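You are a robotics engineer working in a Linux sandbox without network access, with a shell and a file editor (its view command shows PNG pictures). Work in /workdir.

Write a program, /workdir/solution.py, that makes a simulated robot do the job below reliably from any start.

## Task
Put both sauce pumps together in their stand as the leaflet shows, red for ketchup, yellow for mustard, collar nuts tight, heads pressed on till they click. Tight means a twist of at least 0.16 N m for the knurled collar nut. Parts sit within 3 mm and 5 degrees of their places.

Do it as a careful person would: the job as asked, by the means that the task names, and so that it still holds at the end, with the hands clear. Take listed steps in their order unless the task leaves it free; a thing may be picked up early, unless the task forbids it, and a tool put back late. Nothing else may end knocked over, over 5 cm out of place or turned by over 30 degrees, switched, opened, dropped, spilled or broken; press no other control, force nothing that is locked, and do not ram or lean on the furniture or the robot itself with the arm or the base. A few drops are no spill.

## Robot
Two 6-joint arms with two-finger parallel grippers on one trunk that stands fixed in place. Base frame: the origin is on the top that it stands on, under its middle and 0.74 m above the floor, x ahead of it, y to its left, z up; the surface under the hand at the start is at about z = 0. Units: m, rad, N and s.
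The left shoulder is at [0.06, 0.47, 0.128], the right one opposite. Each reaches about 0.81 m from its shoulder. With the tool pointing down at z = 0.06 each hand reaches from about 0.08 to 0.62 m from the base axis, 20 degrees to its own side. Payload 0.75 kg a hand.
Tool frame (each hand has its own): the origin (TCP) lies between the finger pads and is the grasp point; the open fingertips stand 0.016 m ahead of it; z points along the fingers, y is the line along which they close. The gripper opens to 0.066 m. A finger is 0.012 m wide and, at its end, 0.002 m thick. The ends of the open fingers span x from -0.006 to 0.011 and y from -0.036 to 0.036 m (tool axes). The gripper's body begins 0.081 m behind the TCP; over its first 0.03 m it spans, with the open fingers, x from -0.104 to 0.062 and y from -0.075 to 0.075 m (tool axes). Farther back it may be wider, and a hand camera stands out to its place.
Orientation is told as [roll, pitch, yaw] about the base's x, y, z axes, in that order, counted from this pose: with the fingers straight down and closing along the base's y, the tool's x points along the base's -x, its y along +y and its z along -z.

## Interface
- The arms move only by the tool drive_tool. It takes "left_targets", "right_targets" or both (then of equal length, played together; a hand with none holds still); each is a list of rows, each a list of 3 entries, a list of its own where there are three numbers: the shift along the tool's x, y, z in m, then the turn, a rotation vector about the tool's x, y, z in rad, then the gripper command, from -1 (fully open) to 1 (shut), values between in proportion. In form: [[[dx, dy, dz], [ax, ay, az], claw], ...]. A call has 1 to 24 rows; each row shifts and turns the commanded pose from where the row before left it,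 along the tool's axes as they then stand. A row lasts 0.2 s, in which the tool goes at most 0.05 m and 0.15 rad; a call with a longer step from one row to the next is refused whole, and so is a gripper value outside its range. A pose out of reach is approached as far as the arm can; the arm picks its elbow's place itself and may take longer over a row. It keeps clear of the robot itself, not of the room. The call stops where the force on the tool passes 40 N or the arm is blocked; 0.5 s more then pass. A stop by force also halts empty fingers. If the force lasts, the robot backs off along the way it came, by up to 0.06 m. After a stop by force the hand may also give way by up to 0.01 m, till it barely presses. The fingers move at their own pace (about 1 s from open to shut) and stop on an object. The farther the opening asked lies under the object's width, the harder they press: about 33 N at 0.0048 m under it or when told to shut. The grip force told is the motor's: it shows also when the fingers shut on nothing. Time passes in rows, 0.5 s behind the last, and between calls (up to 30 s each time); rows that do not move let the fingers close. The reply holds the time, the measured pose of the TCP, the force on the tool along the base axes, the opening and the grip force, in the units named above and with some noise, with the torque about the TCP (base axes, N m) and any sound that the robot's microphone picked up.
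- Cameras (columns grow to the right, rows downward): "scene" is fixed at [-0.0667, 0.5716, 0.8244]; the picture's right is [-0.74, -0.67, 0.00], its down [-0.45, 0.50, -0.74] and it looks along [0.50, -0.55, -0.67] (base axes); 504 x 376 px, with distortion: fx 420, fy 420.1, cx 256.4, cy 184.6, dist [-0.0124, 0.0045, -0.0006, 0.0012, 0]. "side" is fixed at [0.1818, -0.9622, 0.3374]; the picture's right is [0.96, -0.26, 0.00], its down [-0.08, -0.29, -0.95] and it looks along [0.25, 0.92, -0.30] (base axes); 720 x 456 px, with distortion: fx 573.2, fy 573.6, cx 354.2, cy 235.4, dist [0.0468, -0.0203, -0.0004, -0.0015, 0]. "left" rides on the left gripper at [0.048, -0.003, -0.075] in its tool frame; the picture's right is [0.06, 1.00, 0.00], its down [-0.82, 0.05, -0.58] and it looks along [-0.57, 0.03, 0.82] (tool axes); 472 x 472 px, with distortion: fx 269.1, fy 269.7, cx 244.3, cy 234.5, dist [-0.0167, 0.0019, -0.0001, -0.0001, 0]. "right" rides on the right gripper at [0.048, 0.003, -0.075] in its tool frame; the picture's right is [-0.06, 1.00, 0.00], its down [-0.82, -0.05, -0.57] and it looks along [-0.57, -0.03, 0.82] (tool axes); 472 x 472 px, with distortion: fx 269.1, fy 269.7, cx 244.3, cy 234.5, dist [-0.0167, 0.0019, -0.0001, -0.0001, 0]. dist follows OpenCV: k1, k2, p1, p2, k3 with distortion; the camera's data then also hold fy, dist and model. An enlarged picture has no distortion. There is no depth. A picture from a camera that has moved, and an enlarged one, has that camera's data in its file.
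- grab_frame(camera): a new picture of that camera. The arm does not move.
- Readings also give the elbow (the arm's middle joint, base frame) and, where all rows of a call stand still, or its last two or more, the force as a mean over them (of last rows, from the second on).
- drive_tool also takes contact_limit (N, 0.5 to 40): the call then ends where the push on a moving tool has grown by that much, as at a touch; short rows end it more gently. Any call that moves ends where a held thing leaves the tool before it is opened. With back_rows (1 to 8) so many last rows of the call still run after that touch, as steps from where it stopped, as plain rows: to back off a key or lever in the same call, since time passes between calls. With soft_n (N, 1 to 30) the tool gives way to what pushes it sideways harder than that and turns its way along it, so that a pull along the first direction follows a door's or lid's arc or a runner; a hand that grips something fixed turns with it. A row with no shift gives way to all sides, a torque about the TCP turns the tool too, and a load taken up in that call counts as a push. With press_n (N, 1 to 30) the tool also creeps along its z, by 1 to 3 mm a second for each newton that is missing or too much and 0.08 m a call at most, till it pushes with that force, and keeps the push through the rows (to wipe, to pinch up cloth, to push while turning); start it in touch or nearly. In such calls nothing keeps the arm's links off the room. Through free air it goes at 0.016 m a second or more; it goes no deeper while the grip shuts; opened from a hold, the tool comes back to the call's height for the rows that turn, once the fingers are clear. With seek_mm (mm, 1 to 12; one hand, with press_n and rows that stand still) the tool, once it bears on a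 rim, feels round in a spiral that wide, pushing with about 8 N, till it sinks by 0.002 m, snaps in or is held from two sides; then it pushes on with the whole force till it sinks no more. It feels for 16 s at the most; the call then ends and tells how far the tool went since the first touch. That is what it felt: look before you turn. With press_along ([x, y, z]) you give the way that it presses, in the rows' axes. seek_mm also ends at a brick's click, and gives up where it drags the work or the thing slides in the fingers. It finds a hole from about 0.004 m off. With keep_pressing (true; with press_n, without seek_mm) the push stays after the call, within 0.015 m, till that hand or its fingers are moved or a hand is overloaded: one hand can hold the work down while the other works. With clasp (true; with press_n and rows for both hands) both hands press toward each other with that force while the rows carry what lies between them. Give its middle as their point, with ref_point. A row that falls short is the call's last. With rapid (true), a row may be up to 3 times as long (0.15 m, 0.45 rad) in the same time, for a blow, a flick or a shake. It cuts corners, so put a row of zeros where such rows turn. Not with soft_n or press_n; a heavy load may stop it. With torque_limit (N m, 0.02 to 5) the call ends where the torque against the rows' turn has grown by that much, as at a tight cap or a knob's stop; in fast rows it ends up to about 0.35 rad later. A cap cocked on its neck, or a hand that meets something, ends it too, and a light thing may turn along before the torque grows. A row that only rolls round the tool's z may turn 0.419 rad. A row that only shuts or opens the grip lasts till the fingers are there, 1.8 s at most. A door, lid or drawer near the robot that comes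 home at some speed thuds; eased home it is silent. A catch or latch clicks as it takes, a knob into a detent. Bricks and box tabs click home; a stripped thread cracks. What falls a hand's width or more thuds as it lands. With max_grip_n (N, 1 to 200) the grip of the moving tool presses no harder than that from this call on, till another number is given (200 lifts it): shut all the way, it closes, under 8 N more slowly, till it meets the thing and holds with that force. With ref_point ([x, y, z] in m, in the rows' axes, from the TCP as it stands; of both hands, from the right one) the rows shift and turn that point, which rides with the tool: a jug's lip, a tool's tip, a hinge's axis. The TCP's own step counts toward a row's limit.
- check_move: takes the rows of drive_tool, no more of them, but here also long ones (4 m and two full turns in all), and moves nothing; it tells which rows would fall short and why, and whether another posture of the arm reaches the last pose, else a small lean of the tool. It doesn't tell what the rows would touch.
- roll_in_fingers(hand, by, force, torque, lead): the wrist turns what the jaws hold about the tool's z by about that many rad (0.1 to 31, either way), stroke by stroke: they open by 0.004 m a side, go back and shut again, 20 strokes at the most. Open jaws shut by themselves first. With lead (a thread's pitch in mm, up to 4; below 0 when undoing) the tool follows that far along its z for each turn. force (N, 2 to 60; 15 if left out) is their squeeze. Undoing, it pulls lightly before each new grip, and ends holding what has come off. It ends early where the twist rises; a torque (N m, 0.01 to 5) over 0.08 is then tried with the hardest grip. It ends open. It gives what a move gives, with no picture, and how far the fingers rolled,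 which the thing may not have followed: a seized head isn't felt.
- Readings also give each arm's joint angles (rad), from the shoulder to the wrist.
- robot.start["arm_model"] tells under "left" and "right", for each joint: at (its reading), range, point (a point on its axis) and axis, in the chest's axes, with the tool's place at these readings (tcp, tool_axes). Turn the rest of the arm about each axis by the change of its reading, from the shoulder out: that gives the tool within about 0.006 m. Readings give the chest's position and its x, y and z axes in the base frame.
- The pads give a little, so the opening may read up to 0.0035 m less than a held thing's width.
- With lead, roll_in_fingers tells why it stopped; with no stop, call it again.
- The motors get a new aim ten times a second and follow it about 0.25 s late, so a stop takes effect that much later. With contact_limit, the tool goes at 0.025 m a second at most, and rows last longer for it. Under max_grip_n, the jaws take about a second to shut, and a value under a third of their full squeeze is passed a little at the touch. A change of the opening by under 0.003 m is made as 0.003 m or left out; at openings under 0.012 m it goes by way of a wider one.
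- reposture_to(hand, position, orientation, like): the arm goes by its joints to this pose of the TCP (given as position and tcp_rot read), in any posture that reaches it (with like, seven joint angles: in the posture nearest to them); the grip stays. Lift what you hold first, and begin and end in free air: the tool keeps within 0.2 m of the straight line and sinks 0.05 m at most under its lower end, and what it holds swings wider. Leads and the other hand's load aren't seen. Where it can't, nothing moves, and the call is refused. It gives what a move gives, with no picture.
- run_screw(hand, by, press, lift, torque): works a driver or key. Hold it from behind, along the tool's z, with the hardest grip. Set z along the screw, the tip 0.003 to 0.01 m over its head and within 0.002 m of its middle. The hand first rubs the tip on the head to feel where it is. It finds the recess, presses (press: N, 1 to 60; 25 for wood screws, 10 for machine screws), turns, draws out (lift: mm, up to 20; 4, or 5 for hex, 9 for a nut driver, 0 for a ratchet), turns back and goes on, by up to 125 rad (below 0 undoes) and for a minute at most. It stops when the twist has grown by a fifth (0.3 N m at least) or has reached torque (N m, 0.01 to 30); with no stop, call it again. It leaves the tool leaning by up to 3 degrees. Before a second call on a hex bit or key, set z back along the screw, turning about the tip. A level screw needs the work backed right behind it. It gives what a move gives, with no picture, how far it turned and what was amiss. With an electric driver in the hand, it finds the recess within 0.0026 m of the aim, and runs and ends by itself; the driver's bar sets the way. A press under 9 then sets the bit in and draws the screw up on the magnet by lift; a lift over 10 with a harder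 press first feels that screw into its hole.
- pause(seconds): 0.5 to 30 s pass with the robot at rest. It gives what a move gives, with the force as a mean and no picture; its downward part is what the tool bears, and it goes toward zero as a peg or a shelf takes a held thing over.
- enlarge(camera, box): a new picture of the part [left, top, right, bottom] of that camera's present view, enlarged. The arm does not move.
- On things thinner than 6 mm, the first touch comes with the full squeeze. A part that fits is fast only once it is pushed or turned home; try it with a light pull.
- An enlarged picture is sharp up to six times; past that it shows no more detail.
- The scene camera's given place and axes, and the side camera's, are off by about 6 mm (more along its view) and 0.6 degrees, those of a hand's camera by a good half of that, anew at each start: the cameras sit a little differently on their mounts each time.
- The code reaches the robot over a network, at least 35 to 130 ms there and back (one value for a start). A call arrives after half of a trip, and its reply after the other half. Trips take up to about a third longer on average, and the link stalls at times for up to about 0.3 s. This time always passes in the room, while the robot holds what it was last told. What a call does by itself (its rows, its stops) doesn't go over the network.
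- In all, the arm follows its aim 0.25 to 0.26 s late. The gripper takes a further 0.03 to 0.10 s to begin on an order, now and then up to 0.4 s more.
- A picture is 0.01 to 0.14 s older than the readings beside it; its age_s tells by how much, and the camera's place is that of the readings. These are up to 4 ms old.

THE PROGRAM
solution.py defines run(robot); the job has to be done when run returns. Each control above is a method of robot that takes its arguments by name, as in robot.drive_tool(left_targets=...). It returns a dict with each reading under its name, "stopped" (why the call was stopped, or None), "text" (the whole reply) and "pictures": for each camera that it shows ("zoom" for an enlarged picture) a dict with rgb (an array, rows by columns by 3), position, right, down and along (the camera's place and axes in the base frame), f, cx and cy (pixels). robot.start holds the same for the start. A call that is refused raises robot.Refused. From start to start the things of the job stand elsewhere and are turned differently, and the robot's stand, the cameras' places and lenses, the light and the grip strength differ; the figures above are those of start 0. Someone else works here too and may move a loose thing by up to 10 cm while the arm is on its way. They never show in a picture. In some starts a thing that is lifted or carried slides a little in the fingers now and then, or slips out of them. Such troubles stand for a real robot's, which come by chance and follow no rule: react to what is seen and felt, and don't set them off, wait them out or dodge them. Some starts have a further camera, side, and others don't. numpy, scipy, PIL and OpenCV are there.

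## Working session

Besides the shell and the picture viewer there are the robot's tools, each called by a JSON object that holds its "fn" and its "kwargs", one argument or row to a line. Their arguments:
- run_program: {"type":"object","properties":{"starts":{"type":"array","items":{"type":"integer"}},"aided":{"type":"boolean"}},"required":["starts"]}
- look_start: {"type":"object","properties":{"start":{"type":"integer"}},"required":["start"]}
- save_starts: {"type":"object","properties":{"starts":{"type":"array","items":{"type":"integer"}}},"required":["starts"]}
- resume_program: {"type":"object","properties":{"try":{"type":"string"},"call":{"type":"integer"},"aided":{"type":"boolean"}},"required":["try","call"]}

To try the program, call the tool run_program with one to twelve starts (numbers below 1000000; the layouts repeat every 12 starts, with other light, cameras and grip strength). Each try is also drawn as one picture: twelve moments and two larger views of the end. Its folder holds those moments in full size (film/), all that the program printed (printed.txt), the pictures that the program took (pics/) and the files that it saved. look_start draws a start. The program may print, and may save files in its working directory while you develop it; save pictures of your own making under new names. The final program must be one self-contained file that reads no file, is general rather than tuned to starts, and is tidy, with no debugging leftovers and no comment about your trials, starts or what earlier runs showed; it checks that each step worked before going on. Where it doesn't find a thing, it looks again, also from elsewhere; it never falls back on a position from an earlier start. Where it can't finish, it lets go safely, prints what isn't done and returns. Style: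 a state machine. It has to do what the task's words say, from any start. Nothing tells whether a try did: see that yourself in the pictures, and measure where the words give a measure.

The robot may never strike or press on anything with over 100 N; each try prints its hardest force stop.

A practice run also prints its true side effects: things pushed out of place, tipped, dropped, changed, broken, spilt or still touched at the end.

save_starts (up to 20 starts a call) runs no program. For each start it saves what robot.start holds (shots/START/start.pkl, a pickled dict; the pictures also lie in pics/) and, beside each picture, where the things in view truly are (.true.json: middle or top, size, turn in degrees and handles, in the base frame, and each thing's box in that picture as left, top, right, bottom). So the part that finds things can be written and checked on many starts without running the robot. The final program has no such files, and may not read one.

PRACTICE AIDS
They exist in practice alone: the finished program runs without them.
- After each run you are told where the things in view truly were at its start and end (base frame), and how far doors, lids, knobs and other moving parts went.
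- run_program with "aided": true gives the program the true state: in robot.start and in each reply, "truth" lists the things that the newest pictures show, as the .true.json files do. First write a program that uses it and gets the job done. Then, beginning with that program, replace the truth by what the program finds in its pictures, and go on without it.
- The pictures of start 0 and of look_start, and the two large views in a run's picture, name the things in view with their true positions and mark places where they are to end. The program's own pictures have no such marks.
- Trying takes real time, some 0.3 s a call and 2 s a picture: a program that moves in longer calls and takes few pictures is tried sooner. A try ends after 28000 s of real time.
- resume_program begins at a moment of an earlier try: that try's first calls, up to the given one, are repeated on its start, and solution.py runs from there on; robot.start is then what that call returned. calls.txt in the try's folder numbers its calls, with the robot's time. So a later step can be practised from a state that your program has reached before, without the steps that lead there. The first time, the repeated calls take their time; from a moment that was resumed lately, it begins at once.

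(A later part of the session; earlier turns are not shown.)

View /workdir/v/a.png

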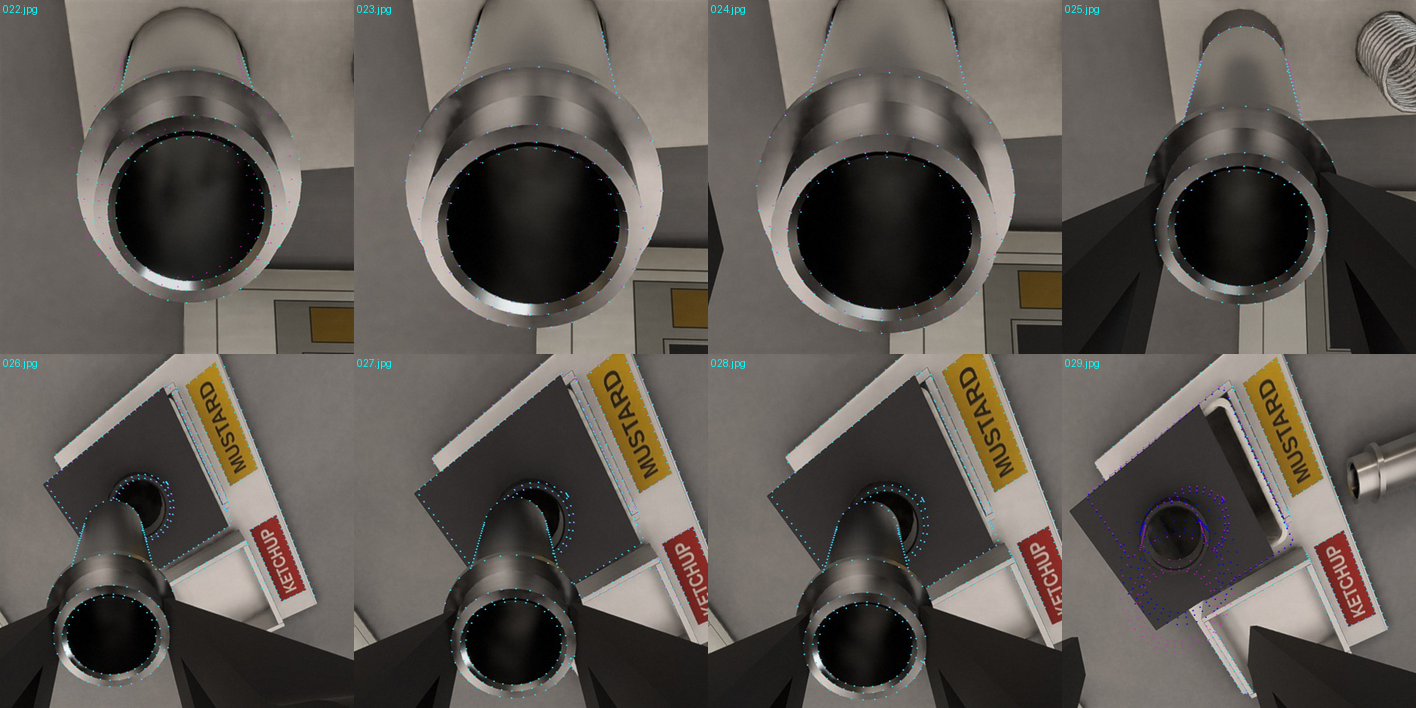

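```bash
cd /workdir && ls src dev && wc -l src/* && cat build.sh
```

```text
dev:
K.pkl
T.pkl
T2.pkl
a1.py
a2.py
a3.py
a4.py
a5.py
a6.py
a7.py
dbg.py
e1.py
e2.py
e3.py
e4.py
leaf.pkl
meas1.py
meas2.py
meas3.py
meas4.py
meas5.py
meas6.py
mont.py
off.py
t1.py
t2.py
t3.py
t4.py
vis0.py
xlib.py

src:
00_head.py
10_geometry.py
20_kinematics.py
30_shapes.py
40_atlas.py
50_vision.py
60_arm.py
70_cell.py
80_planner.py
   22 src/00_head.py
   88 src/10_geometry.py
   73 src/20_kinematics.py
  255 src/30_shapes.py
   91 src/40_atlas.py
  145 src/50_vision.py
  167 src/60_arm.py
   76 src/70_cell.py
  161 src/80_planner.py
 1078 total
#!/bin/bash
cd /workdir
python3 - "$@" <<'PY'
import sys,glob
parts=[open(f).read().strip('\n') for f in sorted(glob.glob('src/*.py'))+sys.argv[1:]]
open('solution.py','w').write('\n\n\n'.join(parts)+'\n')
PY
python3 -m py_compile solution.py
```

```bash
cd /workdir && cat src/00_head.py src/10_geometry.py src/20_kinematics.py src/30_shapes.py
```

```text
"""Twin sauce pump: puts both pumps together in their stand, in the leaflet's order.

The hand cameras find each part by fitting a model of its edges.  A Kalman filter joins these
fits into one map of the parts and learns on the way how far each arm truly lies from its
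readings.  A state machine (class Job) picks, carries, sets in and checks one part after another.
Lengths are in m and angles in rad unless a name says otherwise.
"""
import itertools
import math
from typing import NamedTuple

import cv2
import numpy as np
from scipy.spatial.transform import Rotation

MM = 0.001
DEG = math.pi / 180
X, Y, Z = np.eye(3)


class Trouble(Exception):
    """A step did not work; the text tells what was found."""
# ---------------------------------------------------------------- rigid motions (4 x 4 matrices)

def norm(v):
    return float(np.linalg.norm(v))


def unit(v):
    return np.asarray(v, float) / max(norm(v), 1e-12)


def wrap(angle, period=2 * math.pi):
    return (angle + period / 2) % period - period / 2


def skew(v):
    return np.array([[0, -v[2], v[1]], [v[2], 0, -v[0]], [-v[1], v[0], 0]])


def rot(vector):
    return cv2.Rodrigues(np.asarray(vector, float))[0]


def rotvec(matrix):
    return Rotation.from_matrix(matrix[:3, :3]).as_rotvec()


def pose(point=(0, 0, 0), axes=np.eye(3)):
    out = np.eye(4)
    out[:3, :3], out[:3, 3] = axes, point
    return out


def flat(x=0.0, y=0.0, z=0.0, yaw=0.0):
    return pose((x, y, z), rot(Z * yaw))


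def inv(frame):
    return pose(-frame[:3, :3].T @ frame[:3, 3], frame[:3, :3].T)


def apply(frame, points):
    return np.asarray(points) @ frame[:3, :3].T + frame[:3, 3]


def nudge(frame, step):
    """The frame shifted by step[:3] and turned about its own origin by step[3:], in outer axes."""
    return pose(frame[:3, 3] + step[:3], rot(step[3:]) @ frame[:3, :3])


def between(start, end):
    """The step that nudges start onto end."""
    return np.r_[end[:3, 3] - start[:3, 3], rotvec(end[:3, :3] @ start[:3, :3].T)]


def shifted(frame, shift):
    return pose(frame[:3, 3] + shift, frame[:3, :3])


def lever(offset):
    """Turns a step of a frame into the step of a point fixed to it at this offset."""
    out = np.eye(6)
    out[:3, 3:] = -skew(offset)
    return out


def both(axes):
    return np.kron(np.eye(2), axes[:3, :3])


def spread(*sigmas):
    return np.diag(np.square(sigmas))


def heading(vector):
    return math.atan2(vector[1], vector[0])


def lean(frame):
    """How far the frame's z is from straight up."""
    return math.acos(min(1.0, frame[2, 2]))


DOWN = np.diag([-1.0, 1.0, -1.0])


def tool_axes(azimuth, tilt=0.0):
    """Fingers down, leaning by tilt toward azimuth; the camera looks that way too."""
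    return rot(Z * azimuth) @ rot(-Y * tilt) @ DOWN
# ---------------------------------------------------------------- one arm's joints

class Chain:
    """Six joints: waist, shoulder, elbow and a wrist whose three axes meet in one point."""

    def __init__(self, model, chest):
        self.used = [i for i, axis in enumerate(model["axis"]) if any(axis)]
        self.limits = np.array(model["range"])[self.used]
        self.axes = np.array([unit(model["axis"][i]) for i in self.used])
        self.points = np.array(model["point"])[self.used] + chest
        self.tool = pose(np.add(model["tcp"], chest), Rotation.from_matrix(np.transpose(model["tool_axes"])).as_matrix())
        axes, self.points, self.tool = self.links(-np.array(model["at"])[self.used])
        self.axes = np.round(axes)
        self.signs = self.axes.sum(1)
        self.shoulder, elbow, self.wrist = self.points[[1, 2, 4]]
        self.upper, self.fore = elbow - self.shoulder, self.wrist - elbow
        self.span = norm(self.upper) + norm(self.fore)

    def links(self, joints):
        """Every joint's axis and place, and the tool's pose."""
        frame, axes, points = np.eye(4), [], []
        for axis, point, angle in zip(self.axes, self.points, joints):
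            axes.append(frame[:3, :3] @ axis)
            points.append(apply(frame, point))
            turn = rot(axis * angle)
            frame = frame @ pose(point - turn @ point, turn)
        return np.array(axes), np.array(points), frame @ self.tool

    def forward(self, joints):
        return self.links(joints)[2]

    def inverse(self, goal):
        """Joints for a tool pose with the elbow up and the wrist unflipped; None if out of reach."""
        motion = goal @ inv(self.tool)
        to_wrist = apply(motion, self.wrist) - self.shoulder
        a, b, c = norm(self.upper), norm(self.fore), norm(to_wrist)
        if not abs(a - b) + 0.05 < c < a + b - 0.002:
            return None
        waist = heading(to_wrist)
        rise = math.atan2(to_wrist[2], math.hypot(*to_wrist[:2]))
        upper = rise + math.acos((a * a + c * c - b * b) / (2 * a * c))
        fore = rise - math.acos((b * b + c * c - a * a) / (2 * b * c))
        shoulder = math.atan2(self.upper[2], self.upper[0]) - upper
        elbow = math.atan2(self.fore[2], self.fore[0]) - fore - shoulder
        hand = (rot(Z * waist) @ rot(Y * (shoulder + elbow))).T @ motion[:3, :3]
        along = int(np.argmax(abs(self.axes[3])))
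        angles = Rotation.from_matrix(hand).as_euler("XYX" if along == 0 else "ZYZ")
        return np.r_[waist, shoulder, elbow, angles] * self.signs

    def slope(self, joints):
        """The tool's step for each joint's turn."""
        axes, points, tool = self.links(joints)
        return np.r_[np.cross(axes, tool[:3, 3] - points).T, axes.T]

    def loads(self, joints):
        """About the torque (N m) that the arm's weight puts on each joint."""
        axes, points, tool = self.links(joints)
        masses = [(0.8, (points[1] + points[2]) / 2, 2), (0.7, (points[2] + points[4]) / 2, 3),
                  (0.9, apply(tool, (0, 0, -0.11)), 6)]
        loads = np.zeros(6)
        for mass, centre, carriers in masses:
            arms = centre - points[:carriers]
            loads[:carriers] += 9.81 * mass * (axes[:carriers, 1] * arms[:, 0] - axes[:carriers, 0] * arms[:, 1])
        return loads

    def stretch(self, joints):
        """The wrist's distance from the shoulder, as a share of the most."""
        return norm(self.upper + rot(self.axes[2] * joints[2]) @ self.fore) / self.span

    def allows(self, joints):
        """Whether the joints are clear of their ends and neither elbow nor wrist is nearly straight."""
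        inside = (joints > self.limits[:, 0] + 0.08).all() and (joints < self.limits[:, 1] - 0.08).all()
        return inside and self.stretch(joints) < 0.985 and joints[4] > 0.25
# ---------------------------------------------------------------- the parts' shapes (given in mm)

def steps(low, high, pitch):
    return np.linspace(low, high, max(2, int(math.ceil((high - low) / pitch)) + 1))


def grid(*ranges):
    return np.array(list(itertools.product(*ranges)), float)


def circle(count):
    angles = np.arange(count) * 2 * math.pi / count
    return np.c_[np.cos(angles), np.sin(angles), np.zeros(count)]


class Shape:
    """Edges to match in pictures, and solids that hide things and must not be touched."""

    def __init__(self):
        self.points, self.tangents, self.cloud = np.zeros((3, 0, 3))
        self.tubes, self.balls, self.boxes, self.drums = [], [], [], []

    def curve(self, points, tangents):
        self.points = np.r_[self.points, np.asarray(points) * MM]
        self.tangents = np.r_[self.tangents, np.broadcast_to(tangents, np.shape(points))]

    def line(self, start, end, count):
        way = np.subtract(end, start)
        self.curve(start + (np.arange(count)[:, None] + 0.5) / count * way, unit(way))

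    def rectangle(self, xs, ys, z, pitch, corner=0.0):
        for y in ys:
            self.line((xs[0] + corner, y, z), (xs[1] - corner, y, z), round((xs[1] - xs[0]) / pitch))
        for x in xs:
            self.line((x, ys[0] + corner, z), (x, ys[1] - corner, z), round((ys[1] - ys[0]) / pitch))

    def square(self, half, z, pitch, corner=0.0):
        self.rectangle((-half, half), (-half, half), z, pitch, corner)

    def ring(self, radius, z, count):
        self.curve(circle(count) * radius + Z * z, np.cross(Z, circle(count)))

    def tube(self, start, end, radius, count):
        self.tubes.append((np.multiply(start, MM), np.multiply(end, MM), radius * MM, count))

    def box(self, xs, ys, zs):
        self.boxes.append(np.sort([xs, ys, zs]).T * MM)
        xs, ys, zs = (steps(low, high, 8 * MM) for low, high in self.boxes[-1].T)
        self.cloud = np.r_[self.cloud, grid(xs, ys, zs[-1:]), grid(xs[[0, -1]], ys[[0, -1]], zs[:-1])]

    def drum(self, radius, low, high):
        self.drums.append(np.multiply((radius, low, high), MM))
        rings = [circle(8 + int(radius / 1.5)) * radius + Z * z for z in steps(low, high, 10)]
        self.cloud = np.r_[self.cloud, np.concatenate(rings + [[Z * high]]) * MM]

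    def bounds(self):
        """Boxes round all the solids."""
        return np.array(self.boxes + [[(-r, -r, low), (r, r, high)] for r, low, high in self.drums])

    def edges(self, eye):
        """Points and tangents of all edges, with the outlines of round parts as seen from eye."""
        points, tangents = [self.points], [self.tangents]
        for start, end, radius, count in self.tubes:
            axis = unit(end - start)
            sight = eye - start - axis * ((eye - start) @ axis)
            near = min(radius / norm(sight), 0.999)
            side = np.cross(axis, unit(sight)) * math.sqrt(1 - near * near)
            middle = start + (np.arange(count)[:, None] + 0.5) / count * (end - start) + radius * near * unit(sight)
            points += [middle + radius * side, middle - radius * side]
            tangents.append(np.tile(axis, (2 * count, 1)))
        for centre, radius, count in self.balls:
            sight, near = unit(eye - centre), radius / norm(eye - centre)
            across = unit(np.cross(sight, (0.6, 0.8, 0)))
            spokes = circle(count)[:, :2] @ [across, np.cross(sight, across)]
            points.append(centre + radius * (near * sight + math.sqrt(1 - near * near) * spokes))
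            tangents.append(np.cross(sight, spokes))
        return np.concatenate(points), np.concatenate(tangents)

    def hides(self, points, eye, skin=0.4 * MM):
        """Which of the points lie behind a solid, seen from eye."""
        ray = eye - points
        ray = np.where(abs(ray) < 1e-9, 1e-9, ray)
        hidden = np.zeros(len(points), bool)
        for low, high in self.boxes:
            a, b = (low + skin - points) / ray, (high - skin - points) / ray
            hidden |= np.maximum(np.minimum(a, b).max(1), 0) < np.minimum(np.maximum(a, b).min(1), 1)
        for radius, low, high in self.drums:
            square, mixed = (ray[:, :2] ** 2).sum(1), (ray[:, :2] * points[:, :2]).sum(1)
            root = np.sqrt(np.maximum(mixed ** 2 - square * ((points[:, :2] ** 2).sum(1) - (radius - skin) ** 2), 0))
            a, b = (low + skin - points[:, 2]) / ray[:, 2], (high - skin - points[:, 2]) / ray[:, 2]
            enter = np.maximum.reduce([(-mixed - root) / square, np.minimum(a, b), 0 * a])
            leave = np.minimum.reduce([(-mixed + root) / square, np.maximum(a, b), 1 + 0 * a])
            hidden |= enter < leave
        return hidden


BAY_X = {"red": -56.1, "yellow": 56.1}
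BAY_Y, BAY_FLOOR = 9.4, 8.5


def stand_shape():
    shape = Shape()
    shape.rectangle((-112, 112), (-65.5, 65.5), BAY_FLOOR, 7)
    shape.box((-112, 112), (-65.5, 65.5), (0, BAY_FLOOR))
    for x in BAY_X.values():
        for half in (38.5, 42.3):
            shape.rectangle((x - half, x + half), (BAY_Y - half, BAY_Y + half), 41, 7)
        shape.rectangle((x - 36.8, x + 36.8), (-61.1, -39.7), BAY_FLOOR, 5)
        front = BAY_Y - 42.3
        shape.line((x - 37.1, front, 12.8), (x + 37.1, front, 12.8), 12)
        for side in (-1, 1):
            shape.line((x + side * 37.1, front, 12.8), (x + side * 37.1, front, 40.2), 5)
            shape.box((x + side * 38.5, x + side * 42.3), (BAY_Y - 42.3, BAY_Y + 42.3), (0, 41))
            shape.box((x - 42.3, x + 42.3), (BAY_Y + side * 38.5, BAY_Y + side * 42.3), (0, 41))
    return shape


def rack_shape():
    shape = Shape()
    shape.rectangle((-91.7, 50.4), (-24, 24), 19.5, 4)
    shape.line((90.4, -24, 5), (90.4, 24, 5), 12)
    for y in (-24, 24):
        shape.line((50.4, y, 5), (90.4, y, 5), 10)
        shape.line((-91.7, y, 0), (90.4, y, 0), 24)
    shape.box((-91.7, 50.4), (-24, 24), (0, 19.5))
    shape.box((50.4, 90.4), (-24, 24), (0, 5))
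    return shape


def jar_shape():
    shape = Shape()
    shape.square(37.5, 79.5, 4, corner=6)
    shape.square(34.5, 79.5, 4, corner=6)
    shape.square(37.5, 0.5, 5, corner=6)
    for x, y in grid((-32.5, 32.5), (-32.5, 32.5)):
        shape.tube((x, y, 4), (x, y, 76), 5, 12)
    for side in (-1, 1):
        shape.box((side * 34.5, side * 37.5), (-34, 34), (0, 80))
        shape.box((-34, 34), (side * 34.5, side * 37.5), (0, 80))
    shape.box((-35.5, 35.5), (-35.5, 35.5), (0, 76))
    return shape


def lid_shape():
    shape = Shape()
    shape.square(40, 10.6, 3.5)
    shape.ring(17.1, 27, 30)
    shape.ring(15.3, 27, 30)
    shape.tube((0, 0, 13), (0, 0, 25), 18, 4)
    shape.box((-40, 40), (-40, 40), (7, 10.6))
    shape.drum(17.5, 0, 27)
    return shape


def barrel_shape():
    shape = Shape()
    shape.tube((0, 0, 3), (0, 0, 88), 14, 24)
    shape.ring(14, 0.5, 24)
    shape.ring(17.5, 93, 30)
    shape.ring(14, 104, 30)
    shape.ring(11.9, 104, 30)
    shape.ring(10.8, 103, 30)
    shape.drum(14, 0, 103)
    shape.drum(17.5, 90, 93)
    return shape


def ball_shape():
    shape = Shape()
    shape.balls.append((Z * 7 * MM, 7 * MM, 36))
    shape.drum(6, 0, 13)
    return shape


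def spring_shape():
    shape = Shape()
    shape.tube((0, 0, 2), (0, 0, 54), 9.75, 20)
    shape.ring(9.75, 55, 30)
    shape.drum(9.75, 0, 56)
    return shape


def piston_shape():
    shape = Shape()
    shape.tube((0, 0, 18), (0, 0, 73), 5.8, 24)
    shape.tube((0, 0, 76), (0, 0, 86), 4.7, 5)
    shape.ring(3.8, 88, 16)
    shape.ring(10.4, 15, 32)
    shape.drum(10.4, 0, 15)
    shape.drum(5.8, 15, 74.5)
    shape.drum(4.7, 74.5, 87)
    return shape


def nut_shape():
    shape = Shape()
    shape.ring(20, 26, 48)
    shape.ring(6.6, 26, 36)
    shape.tube((0, 0, 3), (0, 0, 20), 23, 4)
    shape.drum(23, 0, 22)
    shape.drum(20, 22, 26)
    return shape


def head_shape():
    shape = Shape()
    shape.ring(15.3, 23.3, 36)
    shape.ring(15.8, 0.5, 36)
    shape.tube((0, 0, 2), (0, 0, 22), 15.8, 6)
    shape.tube((0, -19, 16.2), (0, -52, 16.2), 3.6, 18)
    shape.drum(15.6, 0, 23.3)
    shape.box((-3, 3), (-59, -16), (13.2, 19.2))
    return shape


def leaflet_shape():
    shape, board = Shape(), pose(axes=rot(X * 60 * DEG))
    shape.rectangle((-212, 212), (7.6, 308), 0, 9)
    for up in (103.5, 190.6, 278):
        shape.line((-203, up, 0), (203, up, 0), 36)
    for x in (-101.4, 0, 101.4):
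        shape.line((x, 103.5, 0), (x, 278, 0), 16)
    shape.points, shape.tangents = apply(board, shape.points), apply(board, shape.tangents)
    shape.box((-212, 212), (0, 170), (0, 4))
    shape.cloud = np.r_[shape.cloud[::5], apply(board, grid(steps(-216, 216, 14), steps(0, 312, 14), [4]) * MM)]
    return shape


SHAPES = {"stand": stand_shape(), "rack": rack_shape(), "jar": jar_shape(), "lid": lid_shape(),
          "barrel": barrel_shape(), "ball": ball_shape(), "spring": spring_shape(),
          "piston": piston_shape(), "nut": nut_shape(), "head": head_shape(), "leaflet": leaflet_shape()}

FINGER_TIP = 16 * MM
FINGER_SLABS = [((8, 16), (-5, 9.5), 5.5), ((0, 8), (-8, 11), 9), ((-14, 0), (-13, 14), 15),
                ((-34, -14), (-22, 20), 26), ((-81, -34), (-34, 27), 28)]
HAND_BOXES = [((-31, 31), (-81, 81), (-116, -76)), ((34, 70), (-24, 24), (-104, -66)),
              ((-126, -31), (-31, 31), (-151, -80)), ((-45, 45), (-45, 45), (-235, -110))]


def finger_shape(opening):
    """Both fingers in the tool's frame."""
    shape, half = Shape(), opening / MM / 2
    for side in (-1, 1):
        inner, outer = np.array([-2.18, side * half, 16]), np.array([7.76, side * (half + 1.83), 16])
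        shape.line(inner, (7.76, side * half, 16), 10)
        shape.line(inner, inner + np.array([-0.359, side * 0.1, -1]) * 45, 24)
        shape.line(outer, outer + np.array([0.205, side * 0.42, -1]) * 26, 16)
    return shape


def hand_boxes(opening):
    """Boxes round the fingers, the gripper's body and its cameras, in the tool's frame."""
    half = opening / MM / 2
    fingers = [(xs, (side * half, side * (half + thick)), zs) for zs, xs, thick in FINGER_SLABS for side in (-1, 1)]
    return np.sort(fingers + HAND_BOXES).transpose(0, 2, 1) * MM
```

```bash
cd /workdir && cat src/40_atlas.py src/50_vision.py
```

```text
# ---------------------------------------------------------------- the map

class Atlas:
    """One Kalman filter over the errors of every pose and of both arms."""

    def __init__(self):
        self.cov, self.members = np.zeros((0, 0)), []

    def enrol(self, member, cov):
        size = len(self.cov)
        self.cov = np.pad(self.cov, (0, len(cov)))
        self.cov[size:, size:] = cov
        self.members.append(member)
        return slice(size, size + len(cov))

    def fade(self, at, keep, fresh):
        """Scales these errors by keep and adds new ones."""
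        self.cov[at] *= keep
        self.cov[:, at] *= keep
        self.cov[at, at] += fresh

    def doubt(self, slope):
        return slope @ self.cov @ slope.T

    def correct(self, slope, information, pull):
        """Takes in a measurement of slope @ errors, given in information form."""
        shared = self.cov @ slope.T
        gain = shared @ np.linalg.inv(np.eye(len(slope)) + information @ slope @ shared)
        self.cov -= gain @ information @ shared.T
        self.cov = (self.cov + self.cov.T) / 2
        step = gain @ pull
        for member in self.members:
            member.absorb(step[member.at])


class Body:
    """A pose that hangs on a parent: another body, an arm, or the table (None)."""

    def __init__(self, atlas, parent, local, cov):
        self.atlas, self.parent, self.local = atlas, parent, local
        self.at = atlas.enrol(self, cov)

    def absorb(self, step):
        self.local = nudge(self.local, step)

    @property
    def pose(self):
        return self.parent.pose @ self.local if self.parent else self.local

    def slope(self):
        """How the pose in the room depends on the atlas's errors."""
        if self.parent:
            base = self.parent.pose
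            slope = lever(base[:3, :3] @ self.local[:3, 3]) @ self.parent.slope()
        else:
            base, slope = np.eye(4), np.zeros((6, len(self.atlas.cov)))
        slope[:, self.at] += both(base)
        return slope

    def seen_from(self, other):
        """The pose in the other's frame, and its slope."""
        here, there = self.pose, other.pose
        return inv(there) @ here, both(there).T @ (self.slope() - lever(here[:3, 3] - there[:3, 3]) @ other.slope())

    def settle(self, parent, local, cov):
        """Starts afresh on a new parent."""
        self.parent, self.local = parent, local
        self.atlas.fade(self.at, 0.0, cov)

    def loosen(self, cov):
        self.atlas.fade(self.at, 1.0, cov)


class Thing(Body):
    """A part, a rack or the stand; its origin is the middle of its foot."""

    def __init__(self, atlas, kind, name, parent, local, cov):
        super().__init__(atlas, parent, local, cov)
        self.kind, self.name, self.shape = kind, name, SHAPES[kind]

    def lineage(self):
        """What it rests in, from the lowest up, and itself."""
        return (self.parent.lineage() if isinstance(self.parent, Thing) else []) + [self]


def on_table(shift, turn):
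    return spread(shift, shift, 0.2 * MM, 0.1 * DEG, 0.1 * DEG, turn)


def loose(shift, turn):
    return spread(shift, shift, shift, turn, turn, turn)
# ---------------------------------------------------------------- fitting shapes to pictures

BINS = 8


def picture_pose(picture):
    axes = np.transpose([picture["right"], picture["down"], picture["along"]])
    return pose(picture["position"], Rotation.from_matrix(axes).as_matrix())


def direction_bin(vectors):
    return np.round(np.arctan2(vectors[..., 1], vectors[..., 0]) * BINS / math.pi).astype(int) % BINS


class Lens:
    """A pinhole camera's picture plane."""

    def __init__(self, picture):
        self.focal, self.centre = picture["f"], np.array([picture["cx"], picture["cy"]])
        self.size = np.array(np.shape(picture["rgb"])[1::-1])

    def project(self, points):
        return points[..., :2] / np.maximum(points[..., 2:], 1e-3) * self.focal + self.centre

    def shows(self, points, border=3):
        spots = self.project(points)
        return (points[..., 2] > 0.02) & (spots > border).all(-1) & (spots < self.size - 1 - border).all(-1)

    def rays(self, spots):
        spots = (np.asarray(spots, float) - self.centre) / self.focal
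        return np.concatenate([spots, np.ones_like(spots[..., :1])], -1)

    def trace(self, frame, points, tangents):
        """For edge points of a thing at frame: spots, normals, and the spots' slopes for a step of the frame."""
        placed = apply(frame, points)
        depth = np.maximum(placed[:, 2:], 1e-3)
        by_shift = np.zeros((len(points), 2, 3))
        by_shift[:, 0, 0] = by_shift[:, 1, 1] = 1
        by_shift[:, :, 2] = -placed[:, :2] / depth
        by_shift *= (self.focal / depth)[:, None]
        by_turn = np.cross((placed - frame[:3, 3])[:, None], by_shift)
        along = np.einsum("nij,nj->ni", by_shift, tangents @ frame[:3, :3].T)
        normals = along[:, ::-1] * (-1, 1) / (np.linalg.norm(along, axis=1, keepdims=True) + 1e-9)
        return self.project(placed), normals, np.concatenate([by_shift, by_turn], 2)


class View(Lens):
    """An undistorted picture with its gradients and, per direction, the distance to the nearest edge."""

    def __init__(self, picture):
        super().__init__(picture)
        self.rgb = np.asarray(picture["rgb"], np.float32)
        smooth = cv2.GaussianBlur(self.rgb, (0, 0), 0.9)
        level = cv2.GaussianBlur(self.rgb.mean(2), (0, 0), 5)[..., None] + 30
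        self.gx, self.gy = (cv2.Sobel(smooth, cv2.CV_32F, *order, scale=1 / 8) / level for order in ((1, 0), (0, 1)))
        xx, xy, yy = ((a * b).sum(2) for a, b in ((self.gx, self.gx), (self.gx, self.gy), (self.gy, self.gy)))
        self.faint = max(0.014, 2.5 * float(np.percentile(np.sqrt(xx + yy), 30)))
        scale = 100 * math.sqrt(3) / self.faint
        scaled = [np.clip(g * scale, -32000, 32000).astype(np.int16) for g in (self.gx, self.gy)]
        edges = cv2.Canny(*scaled, 100, 180, L2gradient=True) > 0
        turn = np.arctan2(2 * xy, xx - yy) / 2 * BINS / math.pi
        self.distance = np.stack([
            cv2.distanceTransform((~edges | (abs(wrap(turn - k, BINS)) > 0.95)).astype(np.uint8), cv2.DIST_L2, 3)
            for k in range(BINS)])

    def nearness(self, spots, bins, reach):
        """1 on an edge of the right direction, falling to 0 beyond reach pixels."""
        x, y = (np.clip(np.rint(spots[..., i]).astype(np.intp), 0, self.size[i] - 1) for i in (0, 1))
        return np.exp(-0.5 * np.square(np.minimum(self.distance[bins, y, x] / reach, 9)))

    def crossings(self, spots, normals, reach):
        """How far along each normal the likeliest edge lies, and how clear it is (0 to 1)."""
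        offsets = np.arange(-reach - 0.5, reach + 0.6, 0.5)
        places = (spots[:, None] + offsets[:, None] * normals[:, None]).astype(np.float32)
        gx, gy = (cv2.remap(g, places, None, cv2.INTER_LINEAR) for g in (self.gx, self.gy))
        nx, ny = normals[:, None, :1], normals[:, None, 1:]
        profile = np.linalg.norm(gx * nx + gy * ny, axis=2) - np.linalg.norm(gx * ny - gy * nx, axis=2)
        middle = profile[:, 1:-1]
        peaks = (middle >= profile[:, :-2]) & (middle > profile[:, 2:]) & (middle > self.faint)
        merit = peaks * np.sqrt(np.clip(middle, 0, 8 * self.faint)) * np.exp(-0.5 * (offsets[1:-1] / (0.6 * reach)) ** 2)
        rows, best = np.arange(len(spots)), merit.argmax(1) + 1
        before, peak, after = (profile[rows, best + k] for k in (-1, 0, 1))
        found = merit.max(1) > 0
        offset = offsets[best] + 0.25 * (before - after) / np.minimum(before - 2 * peak + after, -1e-9)
        return np.where(found, offset, 0), found * np.clip(peak / (2.5 * self.faint), 0, 1)


class Fit:
    """The step, likely under cov, that lays a thing's visible edges best onto a view's edges."""

    SCATTER = 1.2
    FLOOR = spread(0.1 * MM, 0.1 * MM, 0.4 * MM, 0.15 * DEG, 0.15 * DEG, 0.1 * DEG)

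    def __init__(self, view, frame, cov, points, tangents):
        self.view, self.frame, self.points, self.tangents = view, frame, points, tangents
        self.cov = cov + self.FLOOR
        self.prior = np.linalg.inv(self.cov)
        _, self.quality, self.step, information, pull = max(map(self.refine, self.search()), key=lambda fit: fit[0])
        soften = np.linalg.inv(np.eye(6) + information @ self.FLOOR)
        self.information, self.pull = soften @ information, soften @ pull
        self.surprise = math.sqrt(self.step @ self.prior @ self.step)

    def search(self):
        """A few different good steps, found by annealing a cloud of guesses."""
        thin = slice(None, None, 1 + len(self.points) // 160)
        spots, normals, slopes = self.view.trace(self.frame, self.points[thin], self.tangents[thin])
        across, bins = np.einsum("ni,nij->nj", normals, slopes), direction_bin(normals)
        stiffness = across.T @ across / len(across)
        self.blur = math.sqrt(np.trace(stiffness @ self.cov))
        reach = max(1.5, 0.4 * self.blur)
        random = np.random.default_rng(0)
        guesses = random.standard_normal((2000 if reach > 3 else 500, 6)) @ np.linalg.cholesky(self.cov).T * 1.3
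        guesses[0] = 0
        while True:
            moved = spots + (guesses @ slopes.reshape(-1, 6).T).reshape(len(guesses), -1, 2)
            merit = self.view.nearness(moved, bins, reach).mean(1) - 0.004 * ((guesses @ self.prior) * guesses).sum(1)
            ranked = guesses[np.argsort(-merit)[:300]]
            last, reach = reach < 1.3, max(1.2, 0.7 * reach)
            kept = self.distinct(ranked, stiffness, 1.5 if last else 0.7 * reach, 3 if last else 24)
            if last:
                return kept
            jitter = np.linalg.cholesky(np.linalg.inv(2 * self.prior + 3 * stiffness / reach ** 2))
            guesses = np.r_[kept, np.repeat(kept, 30, 0) + random.standard_normal((30 * len(kept), 6)) @ jitter.T]

    @staticmethod
    def distinct(ranked, stiffness, apart, count):
        kept = []
        while len(ranked) and len(kept) < count:
            kept.append(ranked[0])
            gaps = ranked - ranked[0]
            ranked = ranked[((gaps @ stiffness) * gaps).sum(1) > apart ** 2]
        return np.array(kept)

    def refine(self, step):
        """Robust least squares from this step: merit, quality, step, information and pull."""
        for reach in (4, 3, 3, 2, 2, 2):
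            spots, normals, slopes = self.view.trace(nudge(self.frame, step), self.points, self.tangents)
            across = np.einsum("ni,nij->nj", normals, slopes)
            offsets, clear = self.view.crossings(spots, normals, reach)
            weights = clear / (1 + (offsets / (0.4 * reach)) ** 2) / self.SCATTER ** 2
            information = across.T @ (across * weights[:, None])
            pull = across.T @ (weights * (offsets + across @ step))
            step = np.linalg.solve(information + self.prior, pull)
        quality = float(np.mean(np.minimum(2 * clear, 1) * np.exp(-0.5 * (offsets / 1.2) ** 2)))
        return quality - 0.004 * step @ self.prior @ step, quality, step, information, pull
```

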